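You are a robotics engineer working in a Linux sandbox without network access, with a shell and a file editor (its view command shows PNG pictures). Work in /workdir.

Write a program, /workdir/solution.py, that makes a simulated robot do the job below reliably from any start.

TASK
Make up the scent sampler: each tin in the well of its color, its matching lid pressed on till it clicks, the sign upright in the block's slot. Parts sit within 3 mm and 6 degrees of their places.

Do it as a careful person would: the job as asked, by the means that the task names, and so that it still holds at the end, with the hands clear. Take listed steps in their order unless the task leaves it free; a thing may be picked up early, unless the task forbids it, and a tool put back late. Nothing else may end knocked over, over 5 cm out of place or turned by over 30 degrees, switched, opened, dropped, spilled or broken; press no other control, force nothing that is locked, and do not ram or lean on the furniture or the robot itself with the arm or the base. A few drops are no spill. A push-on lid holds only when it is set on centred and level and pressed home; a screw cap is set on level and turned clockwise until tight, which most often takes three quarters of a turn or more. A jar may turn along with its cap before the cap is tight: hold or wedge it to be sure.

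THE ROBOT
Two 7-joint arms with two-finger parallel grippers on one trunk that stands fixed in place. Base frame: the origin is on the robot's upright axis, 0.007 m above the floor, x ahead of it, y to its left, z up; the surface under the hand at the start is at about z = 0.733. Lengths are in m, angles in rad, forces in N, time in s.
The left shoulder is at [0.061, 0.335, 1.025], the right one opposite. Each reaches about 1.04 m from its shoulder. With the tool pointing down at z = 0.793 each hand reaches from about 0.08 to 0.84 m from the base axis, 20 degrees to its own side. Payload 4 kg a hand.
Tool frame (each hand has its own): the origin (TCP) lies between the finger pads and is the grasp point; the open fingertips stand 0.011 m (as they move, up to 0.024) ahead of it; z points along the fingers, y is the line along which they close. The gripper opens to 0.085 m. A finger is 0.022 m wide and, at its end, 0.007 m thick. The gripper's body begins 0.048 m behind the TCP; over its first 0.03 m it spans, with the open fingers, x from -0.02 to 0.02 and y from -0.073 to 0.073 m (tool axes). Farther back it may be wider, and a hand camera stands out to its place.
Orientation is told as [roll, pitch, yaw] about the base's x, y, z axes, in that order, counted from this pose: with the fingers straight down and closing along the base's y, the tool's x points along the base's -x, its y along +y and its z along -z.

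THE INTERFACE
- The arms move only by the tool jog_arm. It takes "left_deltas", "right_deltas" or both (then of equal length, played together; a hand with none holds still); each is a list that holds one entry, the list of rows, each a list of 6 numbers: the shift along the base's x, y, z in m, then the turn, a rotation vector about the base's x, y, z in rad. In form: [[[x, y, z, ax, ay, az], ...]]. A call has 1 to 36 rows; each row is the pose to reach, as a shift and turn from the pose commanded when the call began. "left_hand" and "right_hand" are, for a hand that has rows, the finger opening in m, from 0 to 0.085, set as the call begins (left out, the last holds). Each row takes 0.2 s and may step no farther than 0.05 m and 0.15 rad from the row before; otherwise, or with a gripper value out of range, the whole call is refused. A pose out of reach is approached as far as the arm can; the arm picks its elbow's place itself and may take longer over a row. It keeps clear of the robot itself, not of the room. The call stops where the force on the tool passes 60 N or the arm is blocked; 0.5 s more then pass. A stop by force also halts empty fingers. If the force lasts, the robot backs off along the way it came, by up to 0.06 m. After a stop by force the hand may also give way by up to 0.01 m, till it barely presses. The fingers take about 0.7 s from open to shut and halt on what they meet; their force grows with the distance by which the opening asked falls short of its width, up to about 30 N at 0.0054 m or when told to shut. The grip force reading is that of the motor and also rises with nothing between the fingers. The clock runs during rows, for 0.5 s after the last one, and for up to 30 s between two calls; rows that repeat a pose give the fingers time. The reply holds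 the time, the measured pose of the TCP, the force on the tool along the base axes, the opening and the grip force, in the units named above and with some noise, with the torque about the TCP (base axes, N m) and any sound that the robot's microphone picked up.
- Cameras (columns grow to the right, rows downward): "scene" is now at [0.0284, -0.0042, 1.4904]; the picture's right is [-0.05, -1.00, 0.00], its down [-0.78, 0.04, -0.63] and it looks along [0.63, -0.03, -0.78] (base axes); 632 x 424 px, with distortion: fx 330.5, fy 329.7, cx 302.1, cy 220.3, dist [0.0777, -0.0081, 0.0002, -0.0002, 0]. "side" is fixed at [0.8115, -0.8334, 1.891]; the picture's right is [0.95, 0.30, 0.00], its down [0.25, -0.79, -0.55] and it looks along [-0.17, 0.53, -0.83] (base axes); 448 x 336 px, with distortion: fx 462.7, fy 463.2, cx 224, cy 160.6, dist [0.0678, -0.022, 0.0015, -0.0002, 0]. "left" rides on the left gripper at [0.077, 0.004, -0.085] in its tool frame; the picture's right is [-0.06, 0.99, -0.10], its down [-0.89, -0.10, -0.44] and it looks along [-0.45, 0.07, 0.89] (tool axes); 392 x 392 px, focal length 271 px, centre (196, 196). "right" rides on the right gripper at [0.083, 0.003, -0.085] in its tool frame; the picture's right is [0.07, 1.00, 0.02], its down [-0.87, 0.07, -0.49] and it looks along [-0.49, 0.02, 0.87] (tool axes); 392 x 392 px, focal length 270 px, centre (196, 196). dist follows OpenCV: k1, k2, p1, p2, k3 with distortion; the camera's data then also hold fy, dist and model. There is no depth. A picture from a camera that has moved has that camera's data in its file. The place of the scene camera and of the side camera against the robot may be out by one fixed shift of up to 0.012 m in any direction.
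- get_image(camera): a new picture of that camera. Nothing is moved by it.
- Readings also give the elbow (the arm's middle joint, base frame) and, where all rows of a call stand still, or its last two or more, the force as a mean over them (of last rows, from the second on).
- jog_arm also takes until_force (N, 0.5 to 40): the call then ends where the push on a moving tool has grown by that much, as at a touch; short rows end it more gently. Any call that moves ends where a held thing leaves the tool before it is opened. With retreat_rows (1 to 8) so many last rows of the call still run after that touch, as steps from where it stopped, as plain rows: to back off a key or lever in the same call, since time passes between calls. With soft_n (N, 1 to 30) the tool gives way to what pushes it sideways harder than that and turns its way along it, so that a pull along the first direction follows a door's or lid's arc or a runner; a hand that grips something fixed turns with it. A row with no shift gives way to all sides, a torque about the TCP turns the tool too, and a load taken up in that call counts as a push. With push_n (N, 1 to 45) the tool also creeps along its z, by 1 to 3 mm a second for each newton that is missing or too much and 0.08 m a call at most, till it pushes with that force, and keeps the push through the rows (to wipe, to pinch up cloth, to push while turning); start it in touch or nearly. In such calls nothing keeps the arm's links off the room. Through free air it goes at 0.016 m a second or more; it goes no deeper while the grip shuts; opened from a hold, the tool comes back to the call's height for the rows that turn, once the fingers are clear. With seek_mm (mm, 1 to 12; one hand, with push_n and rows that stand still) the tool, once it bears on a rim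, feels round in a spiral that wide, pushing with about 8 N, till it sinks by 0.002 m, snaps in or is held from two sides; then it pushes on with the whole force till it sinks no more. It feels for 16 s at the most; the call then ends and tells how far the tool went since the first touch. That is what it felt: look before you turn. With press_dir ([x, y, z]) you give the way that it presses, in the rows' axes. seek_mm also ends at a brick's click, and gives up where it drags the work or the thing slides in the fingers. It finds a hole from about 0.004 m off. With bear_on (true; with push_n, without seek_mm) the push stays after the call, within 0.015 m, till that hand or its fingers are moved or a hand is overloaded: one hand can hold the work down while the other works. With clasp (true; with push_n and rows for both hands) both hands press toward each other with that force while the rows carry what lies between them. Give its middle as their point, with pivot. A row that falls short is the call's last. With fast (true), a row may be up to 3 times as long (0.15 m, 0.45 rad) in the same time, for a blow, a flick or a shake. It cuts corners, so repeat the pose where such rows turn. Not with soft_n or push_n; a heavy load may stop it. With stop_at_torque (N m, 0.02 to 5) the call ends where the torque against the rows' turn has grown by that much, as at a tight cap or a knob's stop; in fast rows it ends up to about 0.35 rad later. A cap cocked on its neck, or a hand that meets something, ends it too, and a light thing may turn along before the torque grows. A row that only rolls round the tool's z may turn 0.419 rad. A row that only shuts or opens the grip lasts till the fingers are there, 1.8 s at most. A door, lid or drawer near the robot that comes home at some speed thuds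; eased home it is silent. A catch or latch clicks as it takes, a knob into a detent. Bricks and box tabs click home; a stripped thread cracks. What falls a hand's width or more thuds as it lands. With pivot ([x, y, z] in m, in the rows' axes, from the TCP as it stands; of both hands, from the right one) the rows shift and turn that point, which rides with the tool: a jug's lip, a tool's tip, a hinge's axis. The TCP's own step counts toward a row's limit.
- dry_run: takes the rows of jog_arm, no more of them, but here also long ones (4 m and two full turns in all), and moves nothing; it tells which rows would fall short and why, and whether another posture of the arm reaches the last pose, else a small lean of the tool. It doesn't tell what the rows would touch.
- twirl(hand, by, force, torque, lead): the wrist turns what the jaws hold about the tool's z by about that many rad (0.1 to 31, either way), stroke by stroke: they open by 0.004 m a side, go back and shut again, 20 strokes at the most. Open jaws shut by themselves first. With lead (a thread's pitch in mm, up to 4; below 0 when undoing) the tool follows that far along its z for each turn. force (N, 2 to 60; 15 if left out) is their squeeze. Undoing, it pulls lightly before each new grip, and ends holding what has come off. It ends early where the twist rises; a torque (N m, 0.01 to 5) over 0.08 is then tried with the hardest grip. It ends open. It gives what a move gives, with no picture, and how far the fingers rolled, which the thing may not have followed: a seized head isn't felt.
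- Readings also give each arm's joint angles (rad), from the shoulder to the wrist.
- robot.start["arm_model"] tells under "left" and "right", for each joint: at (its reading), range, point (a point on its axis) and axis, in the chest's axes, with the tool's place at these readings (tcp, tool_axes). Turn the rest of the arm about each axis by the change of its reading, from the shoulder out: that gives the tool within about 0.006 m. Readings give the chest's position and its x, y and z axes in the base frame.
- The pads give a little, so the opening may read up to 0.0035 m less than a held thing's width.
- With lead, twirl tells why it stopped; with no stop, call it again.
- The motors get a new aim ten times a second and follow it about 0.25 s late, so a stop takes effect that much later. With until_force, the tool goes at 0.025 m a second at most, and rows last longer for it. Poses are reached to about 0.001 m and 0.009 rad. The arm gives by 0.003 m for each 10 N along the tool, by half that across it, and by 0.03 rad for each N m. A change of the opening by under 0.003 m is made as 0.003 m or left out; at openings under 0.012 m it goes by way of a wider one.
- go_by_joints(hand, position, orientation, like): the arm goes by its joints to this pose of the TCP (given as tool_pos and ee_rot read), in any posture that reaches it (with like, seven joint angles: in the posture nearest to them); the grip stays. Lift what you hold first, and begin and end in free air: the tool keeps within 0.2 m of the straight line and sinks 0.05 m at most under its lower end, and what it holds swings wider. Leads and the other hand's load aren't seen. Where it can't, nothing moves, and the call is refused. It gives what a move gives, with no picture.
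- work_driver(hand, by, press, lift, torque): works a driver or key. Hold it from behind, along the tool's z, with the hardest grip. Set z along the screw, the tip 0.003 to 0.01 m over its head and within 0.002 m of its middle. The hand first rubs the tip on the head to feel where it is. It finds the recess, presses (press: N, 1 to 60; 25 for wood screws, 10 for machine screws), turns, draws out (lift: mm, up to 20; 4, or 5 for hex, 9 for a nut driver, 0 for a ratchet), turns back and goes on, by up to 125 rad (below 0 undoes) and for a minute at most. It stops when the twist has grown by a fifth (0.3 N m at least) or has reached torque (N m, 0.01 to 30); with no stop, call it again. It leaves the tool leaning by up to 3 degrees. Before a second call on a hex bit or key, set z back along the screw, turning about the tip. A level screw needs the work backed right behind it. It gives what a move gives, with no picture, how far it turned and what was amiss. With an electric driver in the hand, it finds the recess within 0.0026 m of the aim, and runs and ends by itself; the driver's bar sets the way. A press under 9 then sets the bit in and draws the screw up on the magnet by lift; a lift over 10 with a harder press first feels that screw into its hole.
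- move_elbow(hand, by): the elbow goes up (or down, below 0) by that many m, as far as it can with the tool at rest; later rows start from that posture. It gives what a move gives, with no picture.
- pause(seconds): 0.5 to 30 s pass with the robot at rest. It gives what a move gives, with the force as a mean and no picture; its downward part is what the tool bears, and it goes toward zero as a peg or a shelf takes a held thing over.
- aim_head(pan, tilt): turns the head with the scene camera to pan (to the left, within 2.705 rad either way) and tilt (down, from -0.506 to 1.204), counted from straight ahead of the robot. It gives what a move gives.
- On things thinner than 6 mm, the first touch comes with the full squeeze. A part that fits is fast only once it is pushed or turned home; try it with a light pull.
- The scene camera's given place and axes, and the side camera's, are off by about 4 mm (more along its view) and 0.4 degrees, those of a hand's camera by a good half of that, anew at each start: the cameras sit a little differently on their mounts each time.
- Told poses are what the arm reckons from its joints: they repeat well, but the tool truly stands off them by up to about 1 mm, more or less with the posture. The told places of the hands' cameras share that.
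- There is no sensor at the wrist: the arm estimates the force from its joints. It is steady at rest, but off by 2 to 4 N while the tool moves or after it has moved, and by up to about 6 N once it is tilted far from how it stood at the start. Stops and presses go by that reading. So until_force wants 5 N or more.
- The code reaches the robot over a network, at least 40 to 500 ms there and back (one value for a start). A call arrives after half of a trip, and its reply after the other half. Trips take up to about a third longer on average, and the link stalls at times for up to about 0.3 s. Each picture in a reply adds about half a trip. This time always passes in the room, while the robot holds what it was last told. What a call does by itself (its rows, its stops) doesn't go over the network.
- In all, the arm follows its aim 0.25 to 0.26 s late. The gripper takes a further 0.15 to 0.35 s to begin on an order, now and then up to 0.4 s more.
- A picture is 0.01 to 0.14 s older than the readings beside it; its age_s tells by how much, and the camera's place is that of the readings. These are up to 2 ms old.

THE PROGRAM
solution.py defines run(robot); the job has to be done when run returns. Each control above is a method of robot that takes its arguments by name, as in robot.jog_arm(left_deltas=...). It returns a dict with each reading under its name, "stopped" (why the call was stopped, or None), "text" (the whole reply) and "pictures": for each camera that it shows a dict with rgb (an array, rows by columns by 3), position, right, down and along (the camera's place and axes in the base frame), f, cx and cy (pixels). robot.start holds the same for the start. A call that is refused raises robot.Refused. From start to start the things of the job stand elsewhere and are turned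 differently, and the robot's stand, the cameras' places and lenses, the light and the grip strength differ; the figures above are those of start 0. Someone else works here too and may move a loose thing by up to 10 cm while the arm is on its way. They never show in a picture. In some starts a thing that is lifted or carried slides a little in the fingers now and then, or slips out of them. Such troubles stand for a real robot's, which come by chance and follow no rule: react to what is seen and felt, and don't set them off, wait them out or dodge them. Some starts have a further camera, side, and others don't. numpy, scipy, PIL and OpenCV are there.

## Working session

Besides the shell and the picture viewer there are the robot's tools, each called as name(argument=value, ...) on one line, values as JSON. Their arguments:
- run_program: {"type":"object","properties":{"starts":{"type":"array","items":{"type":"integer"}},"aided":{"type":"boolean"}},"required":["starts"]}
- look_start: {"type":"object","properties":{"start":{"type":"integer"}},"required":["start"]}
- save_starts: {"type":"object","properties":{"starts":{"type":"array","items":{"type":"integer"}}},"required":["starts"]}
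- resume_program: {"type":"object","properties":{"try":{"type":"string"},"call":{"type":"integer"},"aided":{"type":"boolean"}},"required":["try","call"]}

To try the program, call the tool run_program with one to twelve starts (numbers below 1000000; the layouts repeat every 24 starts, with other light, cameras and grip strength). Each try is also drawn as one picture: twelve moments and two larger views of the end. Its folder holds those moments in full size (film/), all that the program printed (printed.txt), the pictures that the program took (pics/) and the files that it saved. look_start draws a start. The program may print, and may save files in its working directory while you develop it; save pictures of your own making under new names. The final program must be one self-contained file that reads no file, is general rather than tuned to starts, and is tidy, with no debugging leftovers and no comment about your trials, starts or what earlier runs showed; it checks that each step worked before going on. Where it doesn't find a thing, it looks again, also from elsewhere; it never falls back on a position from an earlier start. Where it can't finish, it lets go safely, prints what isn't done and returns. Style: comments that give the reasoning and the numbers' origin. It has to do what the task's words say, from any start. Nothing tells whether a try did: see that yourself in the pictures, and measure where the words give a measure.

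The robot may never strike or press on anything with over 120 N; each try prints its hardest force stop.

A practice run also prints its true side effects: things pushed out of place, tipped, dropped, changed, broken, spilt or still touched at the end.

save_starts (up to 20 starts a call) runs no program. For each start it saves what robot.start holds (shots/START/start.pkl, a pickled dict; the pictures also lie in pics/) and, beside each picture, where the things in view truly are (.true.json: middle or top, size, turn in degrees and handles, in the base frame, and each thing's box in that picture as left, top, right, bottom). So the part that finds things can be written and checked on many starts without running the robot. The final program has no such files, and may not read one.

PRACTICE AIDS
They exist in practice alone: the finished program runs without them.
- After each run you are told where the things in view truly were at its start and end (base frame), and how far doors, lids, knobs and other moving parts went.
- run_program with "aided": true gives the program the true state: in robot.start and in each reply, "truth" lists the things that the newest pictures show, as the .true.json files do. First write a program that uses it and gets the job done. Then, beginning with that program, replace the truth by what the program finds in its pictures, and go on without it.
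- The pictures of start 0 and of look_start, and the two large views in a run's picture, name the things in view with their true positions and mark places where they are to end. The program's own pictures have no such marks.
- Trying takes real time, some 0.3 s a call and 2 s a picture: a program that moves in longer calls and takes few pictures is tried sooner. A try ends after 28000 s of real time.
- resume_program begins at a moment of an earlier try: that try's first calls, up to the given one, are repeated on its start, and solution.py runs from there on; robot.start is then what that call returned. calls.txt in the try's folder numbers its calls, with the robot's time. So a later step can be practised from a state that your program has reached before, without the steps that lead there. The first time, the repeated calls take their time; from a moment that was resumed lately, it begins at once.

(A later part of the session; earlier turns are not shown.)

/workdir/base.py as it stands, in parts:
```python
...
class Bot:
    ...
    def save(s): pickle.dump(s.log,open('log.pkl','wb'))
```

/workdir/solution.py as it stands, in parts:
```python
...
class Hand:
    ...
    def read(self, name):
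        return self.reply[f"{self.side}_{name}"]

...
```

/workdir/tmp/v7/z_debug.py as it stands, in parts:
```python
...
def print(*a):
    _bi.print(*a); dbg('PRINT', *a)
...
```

View /workdir/runs/024_start126/film.png

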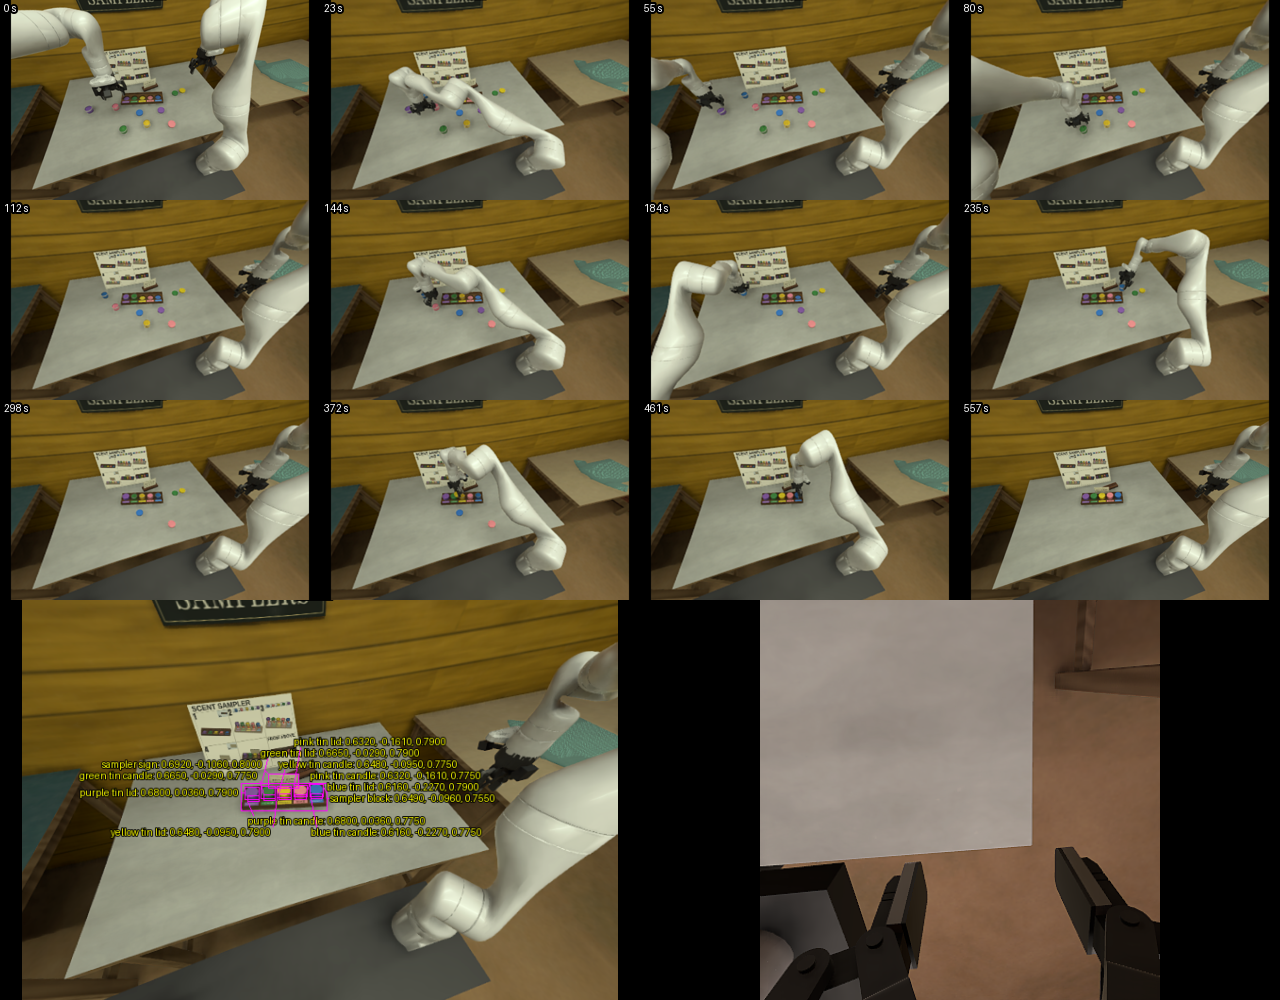

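run_program(starts=[132,133,134,135,136,137,138,139,140,141,142,143])

```text
start 132: the program ran to its end; ended at 458 s after 236 calls; force stops 0; side effects: none; picture: runs/025_start132/film.png
truly, at the start (base frame, m): sampler block middle [0.649, -0.085, 0.747], turned -88.0 degrees; purple tin candle middle [0.414, 0.247, 0.752], turned -22.0 degrees; green tin candle middle [0.728, 0.133, 0.752], turned 131.0 degrees; yellow tin candle middle [0.509, 0.077, 0.752], turned 7.0 degrees; pink tin candle middle [0.655, 0.176, 0.752], turned 91.0 degrees; blue tin candle middle [0.737, 0.365, 0.752], turned -75.0 degrees; sampler sign middle [0.78, -0.154, 0.784], turned 107.0 degrees; purple tin lid middle [0.565, -0.354, 0.74], turned 156.0 degrees; green tin lid middle [0.399, -0.076, 0.74], turned -87.0 degrees; yellow tin lid middle [0.701, -0.337, 0.74], turned 160.0 degrees; pink tin lid middle [0.388, -0.36, 0.74], turned -11.0 degrees; blue tin lid middle [0.766, -0.277, 0.74], turned -85.0 degrees; sign rest middle [0.78, -0.154, 0.744], turned -73.0 degrees; leaflet middle [0.941, -0.005, 0.87], turned -87.0 degrees
truly, at the end (base frame, m): sampler block middle [0.649, -0.084, 0.747], turned -88.0 degrees; purple tin candle middle [0.644, 0.052, 0.767], turned -21.0 degrees; green tin candle middle [0.646, -0.017, 0.767], turned 82.0 degrees; yellow tin candle middle [0.648, -0.084, 0.767], turned -36.0 degrees; pink tin candle middle [0.649, -0.152, 0.767], turned 47.0 degrees; blue tin candle middle [0.652, -0.22, 0.767], turned -89.0 degrees; sampler sign middle [0.694, -0.084, 0.792], turned 92.0 degrees; purple tin lid middle [0.644, 0.052, 0.782], turned 112.0 degrees; green tin lid middle [0.646, -0.017, 0.782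], turned -86.0 degrees; yellow tin lid middle [0.648, -0.084, 0.782], turned 147.0 degrees; pink tin lid middle [0.649, -0.152, 0.782], turned -10.0 degrees; blue tin lid middle [0.652, -0.22, 0.782], turned -84.0 degrees
The sampler is made up.

start 133: the program ran to its end; ended at 442 s after 234 calls; force stops 0; side effects: none; picture: runs/025_start133/film.png
truly, at the start (base frame, m): sampler block middle [0.606, -0.167, 0.758], turned -90.0 degrees; purple tin candle middle [0.663, 0.217, 0.763], turned -53.0 degrees; green tin candle middle [0.35, 0.074, 0.763], turned 35.0 degrees; yellow tin candle middle [0.734, 0.035, 0.763], turned -54.0 degrees; pink tin candle middle [0.325, -0.021, 0.763], turned -164.0 degrees; blue tin candle middle [0.73, -0.029, 0.763], turned 20.0 degrees; sampler sign middle [0.765, -0.287, 0.794], turned -57.0 degrees; purple tin lid middle [0.566, -0.429, 0.752], turned -91.0 degrees; green tin lid middle [0.663, -0.545, 0.752], turned -134.0 degrees; yellow tin lid middle [0.385, -0.258, 0.752], turned 70.0 degrees; pink tin lid middle [0.693, -0.439, 0.752], turned 164.0 degrees; blue tin lid middle [0.424, -0.12, 0.752], turned 167.0 degrees
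truly, at the end (base frame, m): sampler block middle [0.606, -0.167, 0.758], turned -90.0 degrees; purple tin candle middle [0.606, -0.036, 0.777], turned -53.0 degrees; green tin candle middle [0.605, -0.101, 0.777], turned 80.0 degrees; yellow tin candle middle [0.605, -0.167, 0.777], turned -39.0 degrees; pink tin candle middle [0.605, -0.232, 0.777], turned -120.0 degrees; blue tin candle middle [0.604, -0.298, 0.777], turned 19.0 degrees; sampler sign middle [0.649, -0.167, 0.802], turned -90.0 degrees; purple tin lid middle [0.606, -0.036, 0.792], turned -92.0 degrees; green tin lid middle [0.605, -0.101, 0.792], turned -135.0 degrees; yellow tin lid middle [0.605, -0.167, 0.792], turned 70.0 degrees; pink tin lid middle [0.605, -0.232, 0.792], turned 164.0 degrees; blue tin lid middle [0.604, -0.298, 0.792], turned 167.0 degrees
The sampler is made up.

start 134: the program ran to its end; ended at 454 s after 259 calls; force stops 0; side effects: none; picture: runs/025_start134/film.png
truly, at the start (base frame, m): sampler block middle [0.661, 0.11, 0.751], turned -98.0 degrees; purple tin candle middle [0.647, 0.44, 0.756], turned -43.0 degrees; green tin candle middle [0.503, 0.177, 0.756], turned 159.0 degrees; yellow tin candle middle [0.462, 0.315, 0.756], turned -107.0 degrees; pink tin candle middle [0.845, 0.336, 0.756], turned 171.0 degrees; blue tin candle middle [0.758, 0.4, 0.756], turned 112.0 degrees; sampler sign middle [0.824, -0.029, 0.788], turned 75.0 degrees; purple tin lid middle [0.713, -0.189, 0.743], turned -4.0 degrees; green tin lid middle [0.553, -0.235, 0.743], turned -42.0 degrees; yellow tin lid middle [0.749, -0.315, 0.743], turned -17.0 degrees; pink tin lid middle [0.415, -0.029, 0.743], turned 116.0 degrees; blue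 tin lid middle [0.442, 0.085, 0.743], turned 93.0 degrees; sign rest middle [0.824, -0.029, 0.747], turned -105.0 degrees
truly, at the end (base frame, m): sampler block middle [0.661, 0.11, 0.751], turned -98.0 degrees; purple tin candle middle [0.68, 0.249, 0.771], turned -36.0 degrees; green tin candle middle [0.67, 0.18, 0.771], turned 166.0 degrees; yellow tin candle middle [0.66, 0.111, 0.771], turned -99.0 degrees; pink tin candle middle [0.65, 0.042, 0.771], turned 44.0 degrees; blue tin candle middle [0.64, -0.028, 0.771], turned 119.0 degrees; sampler sign middle [0.706, 0.103, 0.797], turned 82.0 degrees; purple tin lid middle [0.68, 0.249, 0.786], turned 2.0 degrees; green tin lid middle [0.67, 0.18, 0.786], turned -35.0 degrees; yellow tin lid middle [0.66, 0.111, 0.786], turned 19.0 degrees; pink tin lid middle [0.65, 0.042, 0.786], turned 123.0 degrees; blue tin lid middle [0.64, -0.028, 0.786], turned 99.0 degrees
Trouble: the sign doesn't sit right
The sampler is made up.

start 135: the program ran to its end; ended at 406 s after 244 calls; force stops 0; side effects: none; picture: runs/025_start135/film.png
truly, at the start (base frame, m): sampler block middle [0.667, -0.116, 0.763], turned -102.0 degrees; purple tin candle middle [0.507, 0.14, 0.768], turned 56.0 degrees; green tin candle middle [0.679, 0.161, 0.768], turned 89.0 degrees; yellow tin candle middle [0.476, -0.1, 0.768], turned 124.0 degrees; pink tin candle middle [0.433, 0.046, 0.768], turned 27.0 degrees; blue tin candle middle [0.792, -0.164, 0.768], turned 2.0 degrees; sampler sign middle [0.795, -0.304, 0.799], turned 102.0 degrees; purple tin lid middle [0.587, -0.526, 0.756], turned 24.0 degrees; green tin lid middle [0.657, -0.453, 0.756], turned 149.0 degrees; yellow tin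 lid middle [0.76, -0.481, 0.756], turned -52.0 degrees; pink tin lid middle [0.468, -0.411, 0.756], turned -89.0 degrees; blue tin lid middle [0.544, -0.184, 0.756], turned 20.0 degrees
truly, at the end (base frame, m): sampler block middle [0.667, -0.116, 0.763], turned -102.0 degrees; purple tin candle middle [0.694, 0.015, 0.783], turned 59.0 degrees; green tin candle middle [0.68, -0.05, 0.783], turned 27.0 degrees; yellow tin candle middle [0.666, -0.116, 0.783], turned 157.0 degrees; pink tin candle middle [0.652, -0.182, 0.783], turned 62.0 degrees; blue tin candle middle [0.637, -0.248, 0.783], turned 110.0 degrees; sampler sign middle [0.71, -0.127, 0.808], turned 78.0 degrees; purple tin lid middle [0.694, 0.015, 0.798], turned 6.0 degrees; green tin lid middle [0.68, -0.05, 0.798], turned 152.0 degrees; yellow tin lid middle [0.666, -0.116, 0.798], turned -50.0 degrees; pink tin lid middle [0.652, -0.182, 0.798], turned -86.0 degrees; blue tin lid middle [0.637, -0.248, 0.798], turned 38.0 degrees
Trouble: the right arm stopped in row 1 (right hand): the held thing left the tool; the commanded pose is now the measured one
The sampler is made up.

start 136: the program ran to its end; ended at 394 s after 232 calls; force stops 0; side effects: none; picture: runs/025_start136/film.png
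truly, at the start (base frame, m): sampler block middle [0.674, -0.049, 0.757], turned -71.0 degrees; purple tin candle middle [0.604, 0.237, 0.762], turned -14.0 degrees; green tin candle middle [0.701, 0.217, 0.762], turned -146.0 degrees; yellow tin candle middle [0.764, 0.16, 0.762], turned 33.0 degrees; pink tin candle middle [0.516, 0.157, 0.762], turned 65.0 degrees; blue tin candle middle [0.362, 0.046, 0.762], turned 58.0 degrees; sampler sign middle [0.825, -0.156, 0.792], turned 92.0 degrees; purple tin lid middle [0.657, -0.265, 0.751], turned 85.0 degrees; green tin lid middle [0.489, -0.426, 0.751], turned 16.0 degrees; yellow tin lid middle [0.555, -0.062, 0.751], turned 17.0 degrees; pink tin lid middle [0.411, -0.234, 0.751], turned 0.0 degrees; blue tin lid middle [0.762, -0.322, 0.751], turned 8.0 degrees; sign rest middle [0.825, -0.156, 0.755], turned -88.0 degrees
truly, at the end (base frame, m): sampler block middle [0.674, -0.049, 0.757], turned -71.0 degrees; purple tin candle middle [0.633, 0.071, 0.776], turned -10.0 degrees; green tin candle middle [0.653, 0.01, 0.776], turned -173.0 degrees; yellow tin candle middle [0.673, -0.049, 0.776], turned -8.0 degrees; pink tin candle middle [0.693, -0.109, 0.776], turned 38.0 degrees; blue tin candle middle [0.714, -0.169, 0.776], turned 61.0 degrees; sampler sign middle [0.713, -0.035, 0.799], turned 109.0 degrees; purple tin lid middle [0.633, 0.071, 0.79], turned 88.0 degrees; green tin lid middle [0.653, 0.01, 0.79], turned 23.0 degrees; yellow tin lid middle [0.673, -0.049, 0.79], turned 20.0 degrees; pink tin lid middle [0.693, -0.109, 0.79], turned 3.0 degrees; blue tin lid middle [0.714, -0.169, 0.79], turned 11.0 degrees
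The sampler is made up.

start 137: the program ran to its end; ended at 436 s after 237 calls; force stops 0; side effects: none; picture: runs/025_start137/film.png
truly, at the start (base frame, m): sampler block middle [0.684, 0.052, 0.756], turned -97.0 degrees; purple tin candle middle [0.572, 0.162, 0.761], turned 97.0 degrees; green tin candle middle [0.553, -0.018, 0.761], turned -123.0 degrees; yellow tin candle middle [0.482, 0.278, 0.761], turned -20.0 degrees; pink tin candle middle [0.694, 0.391, 0.761], turned -158.0 degrees; blue tin candle middle [0.457, 0.133, 0.761], turned -151.0 degrees; sampler sign middle [0.782, -0.061, 0.794], turned 79.0 degrees; purple tin lid middle [0.483, -0.095, 0.748], turned 161.0 degrees; green tin lid middle [0.693, -0.216, 0.748], turned 2.0 degrees; yellow tin lid middle [0.526, -0.209, 0.748], turned -4.0 degrees; pink tin lid middle [0.8, -0.281, 0.748], turned -98.0 degrees; blue tin lid middle [0.435, -0.224, 0.748], turned -25.0 degrees
truly, at the end (base frame, m): sampler block middle [0.684, 0.052, 0.756], turned -97.0 degrees; purple tin candle middle [0.699, 0.192, 0.776], turned 91.0 degrees; green tin candle middle [0.691, 0.123, 0.776], turned -129.0 degrees; yellow tin candle middle [0.683, 0.052, 0.776], turned -26.0 degrees; pink tin candle middle [0.675, -0.017, 0.776], turned -166.0 degrees; blue tin candle middle [0.666, -0.088, 0.776], turned -113.0 degrees; sampler sign middle [0.73, 0.046, 0.802], turned 83.0 degrees; purple tin lid middle [0.699, 0.192, 0.792], turned -160.0 degrees; green tin lid middle [0.691, 0.123, 0.792], turned 85.0 degrees; yellow tin lid middle [0.683, 0.052, 0.792], turned -55.0 degrees; pink tin lid middle [0.675, -0.017, 0.792], turned -60.0 degrees; blue tin lid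 middle [0.666, -0.088, 0.792], turned -32.0 degrees
The sampler is made up.

start 138: the program ran to its end; ended at 391 s after 238 calls; force stops 0; side effects: none; picture: runs/025_start138/film.png
truly, at the start (base frame, m): sampler block middle [0.66, -0.027, 0.746], turned -100.0 degrees; purple tin candle middle [0.418, -0.042, 0.751], turned -132.0 degrees; green tin candle middle [0.452, 0.043, 0.751], turned -69.0 degrees; yellow tin candle middle [0.525, 0.323, 0.751], turned -84.0 degrees; pink tin candle middle [0.727, 0.276, 0.751], turned -68.0 degrees; blue tin candle middle [0.698, 0.199, 0.751], turned -156.0 degrees; sampler sign middle [0.799, -0.046, 0.782], turned 73.0 degrees; purple tin lid middle [0.505, -0.173, 0.739], turned 115.0 degrees; green tin lid middle [0.565, -0.437, 0.739], turned -38.0 degrees; yellow tin lid middle [0.756, -0.348, 0.739], turned 158.0 degrees; pink tin lid middle [0.869, -0.247, 0.739], turned 69.0 degrees; blue tin lid middle [0.612, -0.27, 0.739], turned -17.0 degrees
truly, at the end (base frame, m): sampler block middle [0.66, -0.027, 0.746], turned -100.0 degrees; purple tin candle middle [0.681, 0.105, 0.765], turned -127.0 degrees; green tin candle middle [0.67, 0.04, 0.765], turned -34.0 degrees; yellow tin candle middle [0.658, -0.027, 0.765], turned -80.0 degrees; pink tin candle middle [0.646, -0.093, 0.765], turned -154.0 degrees; blue tin candle middle [0.634, -0.159, 0.765], turned -167.0 degrees; sampler sign middle [0.702, -0.035, 0.79], turned 80.0 degrees; purple tin lid middle [0.681, 0.105, 0.78], turned 121.0 degrees; green tin lid middle [0.67, 0.04, 0.78], turned -33.0 degrees; yellow tin lid middle [0.658, -0.027, 0.78], turned 163.0 degrees; pink tin lid middle [0.646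, -0.093, 0.78], turned 104.0 degrees; blue tin lid middle [0.634, -0.159, 0.78], turned -12.0 degrees
The sampler is made up.

start 139: the program ran to its end; ended at 415 s after 245 calls; force stops 0; side effects: none; picture: runs/025_start139/film.png
truly, at the start (base frame, m): sampler block middle [0.633, -0.01, 0.743], turned -107.0 degrees; purple tin candle middle [0.501, 0.083, 0.748], turned 52.0 degrees; green tin candle middle [0.747, 0.363, 0.748], turned 68.0 degrees; yellow tin candle middle [0.53, 0.021, 0.748], turned -163.0 degrees; pink tin candle middle [0.672, 0.275, 0.748], turned -49.0 degrees; blue tin candle middle [0.54, 0.318, 0.748], turned -61.0 degrees; sampler sign middle [0.805, -0.021, 0.779], turned 116.0 degrees; purple tin lid middle [0.678, -0.268, 0.736], turned 127.0 degrees; green tin lid middle [0.459, -0.241, 0.736], turned -30.0 degrees; yellow tin lid middle [0.404, -0.079, 0.736], turned 118.0 degrees; pink tin lid middle [0.883, -0.273, 0.736], turned 163.0 degrees; blue tin lid middle [0.508, -0.333, 0.736], turned 156.0 degrees; sign rest middle [0.805, -0.021, 0.74], turned -64.0 degrees
truly, at the end (base frame, m): sampler block middle [0.633, -0.01, 0.743], turned -107.0 degrees; purple tin candle middle [0.671, 0.118, 0.762], turned 47.0 degrees; green tin candle middle [0.652, 0.055, 0.762], turned 37.0 degrees; yellow tin candle middle [0.632, -0.009, 0.762], turned -164.0 degrees; pink tin candle middle [0.612, -0.073, 0.762], turned -51.0 degrees; blue tin candle middle [0.593, -0.136, 0.762], turned -68.0 degrees; sampler sign middle [0.675, -0.022, 0.787], turned 73.0 degrees; purple tin lid middle [0.671, 0.118, 0.777], turned 156.0 degrees; green tin lid middle [0.652, 0.055, 0.777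], turned -28.0 degrees; yellow tin lid middle [0.632, -0.009, 0.777], turned 116.0 degrees; pink tin lid middle [0.612, -0.073, 0.777], turned -123.0 degrees; blue tin lid middle [0.593, -0.136, 0.777], turned 153.0 degrees
Trouble: the green tin is not in the fingers
The sampler is made up.

start 140: the program ran to its end; ended at 377 s after 234 calls; force stops 0; side effects: none; picture: runs/025_start140/film.png
truly, at the start (base frame, m): sampler block middle [0.642, -0.227, 0.757], turned -102.0 degrees; purple tin candle middle [0.611, 0.135, 0.762], turned -101.0 degrees; green tin candle middle [0.719, -0.013, 0.762], turned 137.0 degrees; yellow tin candle middle [0.734, 0.056, 0.762], turned -6.0 degrees; pink tin candle middle [0.513, -0.087, 0.762], turned 162.0 degrees; blue tin candle middle [0.517, 0.029, 0.762], turned -84.0 degrees; sampler sign middle [0.748, -0.28, 0.794], turned 83.0 degrees; purple tin lid middle [0.726, -0.544, 0.75], turned -125.0 degrees; green tin lid middle [0.589, -0.599, 0.75], turned 108.0 degrees; yellow tin lid middle [0.47, -0.195, 0.75], turned 117.0 degrees; pink tin lid middle [0.518, -0.586, 0.75], turned 152.0 degrees; blue tin lid middle [0.455, -0.344, 0.75], turned -102.0 degrees
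truly, at the end (base frame, m): sampler block middle [0.642, -0.227, 0.757], turned -102.0 degrees; purple tin candle middle [0.669, -0.091, 0.777], turned -113.0 degrees; green tin candle middle [0.654, -0.159, 0.777], turned 170.0 degrees; yellow tin candle middle [0.64, -0.227, 0.777], turned 42.0 degrees; pink tin candle middle [0.626, -0.295, 0.777], turned 165.0 degrees; blue tin candle middle [0.611, -0.363, 0.777], turned -81.0 degrees; sampler sign middle [0.686, -0.236, 0.803], turned 78.0 degrees; purple tin lid middle [0.669, -0.091, 0.792], turned -122.0 degrees; green tin lid middle [0.654, -0.159, 0.792], turned 112.0 degrees; yellow tin lid middle [0.64, -0.227, 0.792], turned 116.0 degrees; pink tin lid middle [0.626, -0.295, 0.792], turned 155.0 degrees; blue tin lid middle [0.611, -0.363, 0.792], turned -99.0 degrees
The sampler is made up.

start 141: the program ran to its end; ended at 420 s after 234 calls; force stops 0; side effects: none; picture: runs/025_start141/film.png
truly, at the start (base frame, m): sampler block middle [0.628, -0.092, 0.757], turned -91.0 degrees; purple tin candle middle [0.619, 0.221, 0.762], turned 157.0 degrees; green tin candle middle [0.468, -0.014, 0.762], turned -138.0 degrees; yellow tin candle middle [0.695, 0.112, 0.762], turned 63.0 degrees; pink tin candle middle [0.477, 0.255, 0.762], turned 156.0 degrees; blue tin candle middle [0.417, 0.099, 0.762], turned 56.0 degrees; sampler sign middle [0.746, -0.056, 0.791], turned 84.0 degrees; purple tin lid middle [0.555, -0.33, 0.751], turned 111.0 degrees; green tin lid middle [0.449, -0.213, 0.751], turned 134.0 degrees; yellow tin lid middle [0.755, -0.382, 0.751], turned 158.0 degrees; pink tin lid middle [0.379, -0.192, 0.751], turned 133.0 degrees; blue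 tin lid middle [0.336, -0.356, 0.751], turned 81.0 degrees; sign rest middle [0.746, -0.056, 0.754], turned -96.0 degrees
truly, at the end (base frame, m): sampler block middle [0.628, -0.091, 0.757], turned -91.0 degrees; purple tin candle middle [0.629, 0.033, 0.775], turned 156.0 degrees; green tin candle middle [0.628, -0.029, 0.775], turned -95.0 degrees; yellow tin candle middle [0.626, -0.091, 0.775], turned 62.0 degrees; pink tin candle middle [0.625, -0.154, 0.775], turned -160.0 degrees; blue tin candle middle [0.624, -0.216, 0.775], turned 55.0 degrees; sampler sign middle [0.669, -0.092, 0.798], turned 89.0 degrees; purple tin lid middle [0.629, 0.033, 0.789], turned 109.0 degrees; green tin lid middle [0.628, -0.029, 0.789], turned 162.0 degrees; yellow tin lid middle [0.626, -0.091, 0.789], turned 157.0 degrees; pink tin lid middle [0.625, -0.154, 0.789], turned 132.0 degrees; blue tin lid middle [0.624, -0.216, 0.789], turned 125.0 degrees
The sampler is made up.

start 142: the program ran to its end; ended at 398 s after 234 calls; force stops 0; side effects: none; picture: runs/025_start142/film.png
truly, at the start (base frame, m): sampler block middle [0.6, -0.068, 0.758], turned -83.0 degrees; purple tin candle middle [0.73, 0.101, 0.763], turned -134.0 degrees; green tin candle middle [0.445, 0.231, 0.763], turned -135.0 degrees; yellow tin candle middle [0.712, 0.254, 0.763], turned -103.0 degrees; pink tin candle middle [0.645, 0.148, 0.763], turned -144.0 degrees; blue tin candle middle [0.469, -0.166, 0.763], turned -179.0 degrees; sampler sign middle [0.732, -0.124, 0.792], turned 110.0 degrees; purple tin lid middle [0.558, -0.348, 0.751], turned 1.0 degrees; green tin lid middle [0.469, -0.034, 0.751], turned 22.0 degrees; yellow tin lid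 middle [0.363, -0.203, 0.751], turned 56.0 degrees; pink tin lid middle [0.654, -0.384, 0.751], turned 115.0 degrees; blue tin lid middle [0.755, -0.261, 0.751], turned 30.0 degrees; leaflet middle [0.904, 0.099, 0.872], turned -87.0 degrees
truly, at the end (base frame, m): sampler block middle [0.6, -0.068, 0.758], turned -83.0 degrees; purple tin candle middle [0.584, 0.057, 0.776], turned -127.0 degrees; green tin candle middle [0.592, -0.006, 0.776], turned -174.0 degrees; yellow tin candle middle [0.599, -0.068, 0.776], turned -95.0 degrees; pink tin candle middle [0.606, -0.13, 0.776], turned -137.0 degrees; blue tin candle middle [0.614, -0.193, 0.776], turned 143.0 degrees; sampler sign middle [0.642, -0.064, 0.799], turned 97.0 degrees; purple tin lid middle [0.584, 0.057, 0.79], turned 8.0 degrees; green tin lid middle [0.592, -0.006, 0.79], turned 14.0 degrees; yellow tin lid middle [0.599, -0.068, 0.79], turned 63.0 degrees; pink tin lid middle [0.606, -0.13, 0.79], turned 122.0 degrees; blue tin lid middle [0.614, -0.193, 0.79], turned 37.0 degrees
The sampler is made up.

start 143: the program ran to its end; ended at 373 s after 230 calls; force stops 0; side effects: none; picture: runs/025_start143/film.png
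truly, at the start (base frame, m): sampler block middle [0.655, -0.17, 0.743], turned -98.0 degrees; purple tin candle middle [0.596, 0.106, 0.748], turned -24.0 degrees; green tin candle middle [0.535, -0.031, 0.748], turned 173.0 degrees; yellow tin candle middle [0.474, 0.052, 0.748], turned 177.0 degrees; pink tin candle middle [0.518, 0.159, 0.748], turned -58.0 degrees; blue tin candle middle [0.759, 0.066, 0.748], turned 134.0 degrees; sampler sign middle [0.754, -0.232, 0.778], turned 79.0 degrees; purple tin lid middle [0.791, -0.503, 0.737], turned 153.0 degrees; green tin lid middle [0.576, -0.383, 0.737], turned -104.0 degrees; yellow tin lid middle [0.558, -0.515, 0.737], turned 62.0 degrees; pink tin lid middle [0.477, -0.138, 0.737], turned 103.0 degrees; blue tin lid middle [0.776, -0.406, 0.737], turned -7.0 degrees; sign rest middle [0.754, -0.232, 0.74], turned -101.0 degrees
truly, at the end (base frame, m): sampler block middle [0.656, -0.17, 0.743], turned -98.0 degrees; purple tin candle middle [0.671, -0.042, 0.762], turned -17.0 degrees; green tin candle middle [0.663, -0.105, 0.762], turned -151.0 degrees; yellow tin candle middle [0.655, -0.169, 0.762], turned -176.0 degrees; pink tin candle middle [0.646, -0.233, 0.762], turned -51.0 degrees; blue tin candle middle [0.638, -0.296, 0.762], turned -175.0 degrees; sampler sign middle [0.698, -0.174, 0.785], turned 82.0 degrees; purple tin lid middle [0.671, -0.042, 0.776], turned 115.0 degrees; green tin lid middle [0.663, -0.105, 0.776], turned -111.0 degrees; yellow tin lid middle [0.655, -0.169, 0.776], turned 55.0 degrees; pink tin lid middle [0.646, -0.233, 0.776], turned 94.0 degrees; blue tin lid middle [0.638, -0.296, 0.776], turned -15.0 degrees
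The sampler is made up.
```

```bash
cd /workdir && python3 - <<'E'
s=open('tmp/chk.py').read(); a=s.index('D={'); b=s.index('for k,')
exec(s[:a]+'''D={132:((.649,-.084,.747),-88,[(.644,.052),(.646,-.017),(.648,-.084),(.649,-.152),(.652,-.22)],.767,.782,(.694,-.084,.792),92),
133:((.606,-.167,.758),-90,[(.606,-.036),(.605,-.101),(.605,-.167),(.605,-.232),(.604,-.298)],.777,.792,(.649,-.167,.802),-90),
134:((.661,.11,.751),-98,[(.68,.249),(.67,.18),(.66,.111),(.65,.042),(.64,-.028)],.771,.786,(.706,.103,.797),82),
135:((.667,-.116,.763),-102,[(.694,.015),(.68,-.05),(.666,-.116),(.652,-.182),(.637,-.248)],.783,.798,(.71,-.127,.808),78),
136:((.674,-.049,.757),-71,[(.633,.071),(.653,.01),(.673,-.049),(.693,-.109),(.714,-.169)],.776,.79,(.713,-.035,.799),109),
137:((.684,.052,.756),-97,[(.699,.192),(.691,.123),(.683,.052),(.675,-.017),(.666,-.088)],.776,.792,(.73,.046,.802),83),
138:((.66,-.027,.746),-100,[(.681,.105),(.67,.04),(.658,-.027),(.646,-.093),(.634,-.159)],.765,.78,(.702,-.035,.79),80),
139:((.633,-.01,.743),-107,[(.671,.118),(.652,.055),(.632,-.009),(.612,-.073),(.593,-.136)],.762,.777,(.675,-.022,.787),73),
140:((.642,-.227,.757),-102,[(.669,-.091),(.654,-.159),(.64,-.227),(.626,-.295),(.611,-.363)],.777,.792,(.686,-.236,.803),78),
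141:((.628,-.091,.757),-91,[(.629,.033),(.628,-.029),(.626,-.091),(.625,-.154),(.624,-.216)],.775,.789,(.669,-.092,.798),89),
142:((.6,-.068,.758),-83,[(.584,.057),(.592,-.006),(.599,-.068),(.606,-.13),(.614,-.193)],.776,.79,(.642,-.064,.799),97),
143:((.656,-.17,.743),-98,[(.671,-.042),(.663,-.105),(.655,-.169),(.646,-.233),(.638,-.296)],.762,.776,(.698,-.174,.785),82)}
'''+s[b:])
E
md5sum solution.py runs/025_start143/solution.py runs/024_start120/solution.py; grep -c -E 'dbg|open\(|truth|pickle' solution.py
python3 - <<'E'
import glob
from PIL import Image,ImageDraw
ds=sorted(glob.glob('/workdir/runs/024_*'))+sorted(glob.glob('/workdir/runs/025_*')); W=Image.new('RGB',(6*250,4*250))
for k,d in enumerate(ds):
    m=Image.open(sorted(glob.glob(d+'/pics/*.png'))[-1]).convert('RGB').resize((250,250)); ImageDraw.Draw(m).text((3,3),d[-3:],fill=(255,0,0)); W.paste(m,(k%6*250,k//6*250))
W.save('/workdir/tmp/z.png')
E
```

```text
132 scale 1.03 tins/lids off <= 1.8 mm, dz +0.4/+0.2; sign off 1.7 dz +0.2 yaw 0
133 scale 0.99 tins/lids off <= 2.0 mm, dz +0.1/+0.5; sign off 0.3 dz +0.8 yaw 0
134 scale 1.06 tins/lids off <= 1.6 mm, dz -0.1/-0.8; sign off 0.7 dz -0.1 yaw 0
135 scale 1.02 tins/lids off <= 1.5 mm, dz +0.6/+0.5; sign off 1.9 dz +0.7 yaw 0
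136 scale 0.96 tins/lids off <= 2.2 mm, dz +0.8/+0.6; sign off 0.6 dz +0.3 yaw 0
137 scale 1.07 tins/lids off <= 1.8 mm, dz -0.3/-0.1; sign off 0.6 dz -0.5 yaw 0
138 scale 1.02 tins/lids off <= 0.8 mm, dz -0.3/-0.3; sign off 1.1 dz -0.2 yaw 0
139 scale 1.01 tins/lids off <= 1.7 mm, dz -0.1/-0.0; sign off 0.9 dz +0.2 yaw 0
140 scale 1.05 tins/lids off <= 0.7 mm, dz -0.0/-0.6; sign off 0.5 dz +0.2 yaw 0
141 scale 0.94 tins/lids off <= 0.9 mm, dz +0.1/+0.1; sign off 0.5 dz -0.0 yaw 0
142 scale 0.95 tins/lids off <= 1.6 mm, dz -0.1/-0.2; sign off 1.6 dz -0.5 yaw 0
143 scale 0.97 tins/lids off <= 1.8 mm, dz +0.6/+0.2; sign off 1.9 dz -0.2 yaw 0
4f81859da9aca3b5e5ced7dcb42cdc11  solution.py
4f81859da9aca3b5e5ced7dcb42cdc11  runs/025_start143/solution.py
4f81859da9aca3b5e5ced7dcb42cdc11  runs/024_start120/solution.py
0
```

View /workdir/tmp/z.png

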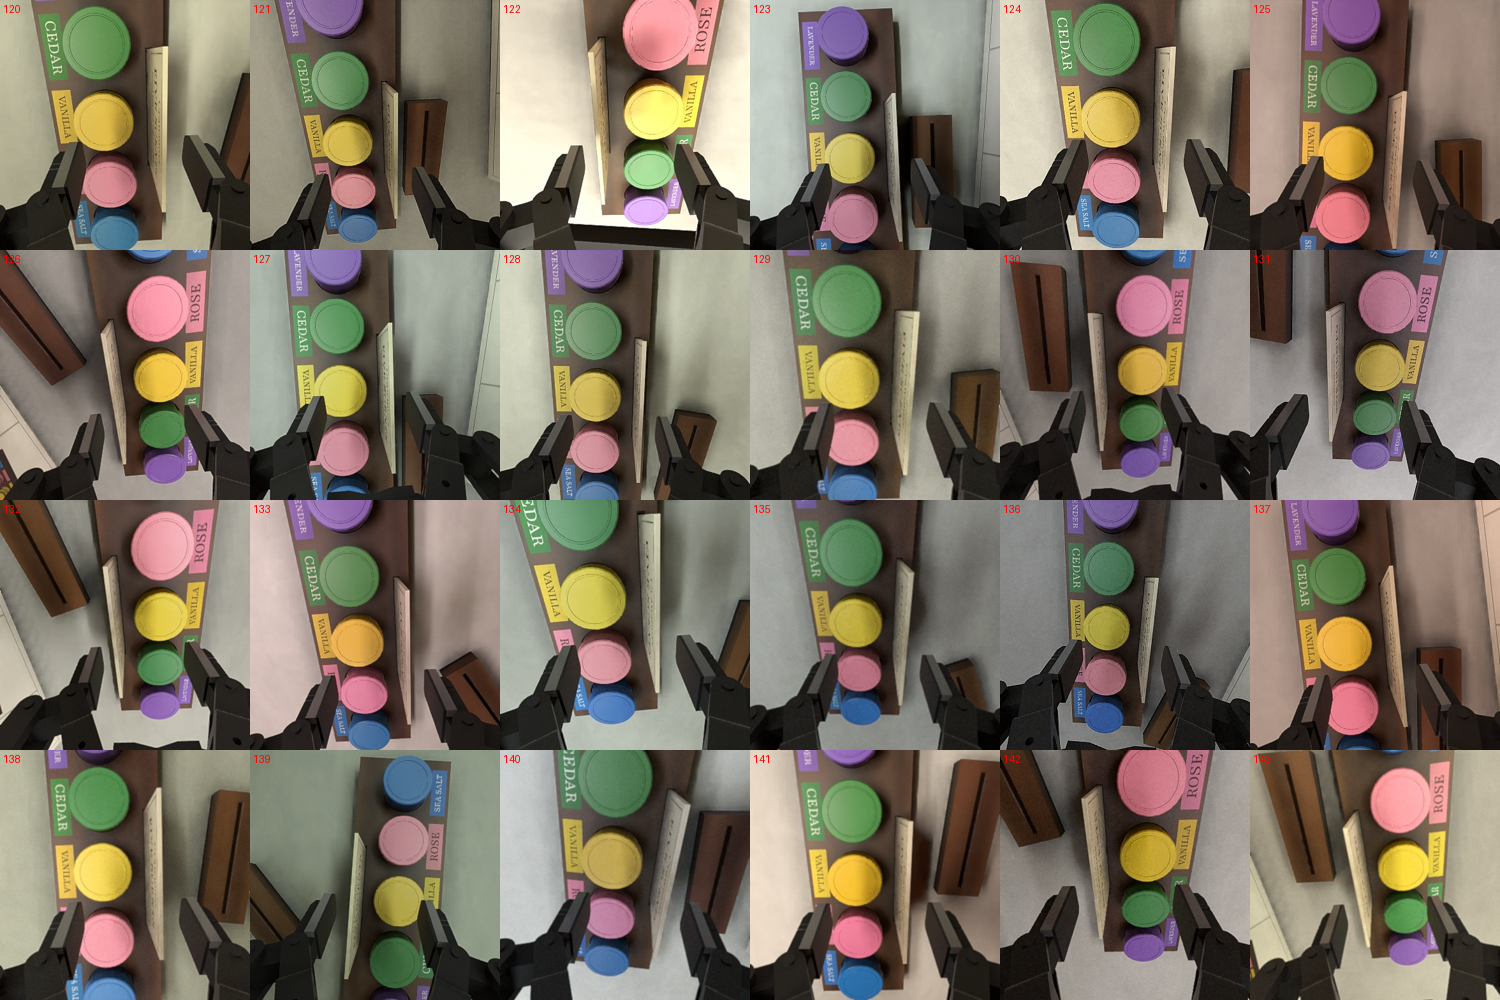

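```bash
cd /workdir && md5sum solution.py && wc -l solution.py && python3 -c "import ast;ast.parse(open('solution.py').read());print('parses')"
```

```text
4f81859da9aca3b5e5ced7dcb42cdc11  solution.py
1593 solution.py
parses
```

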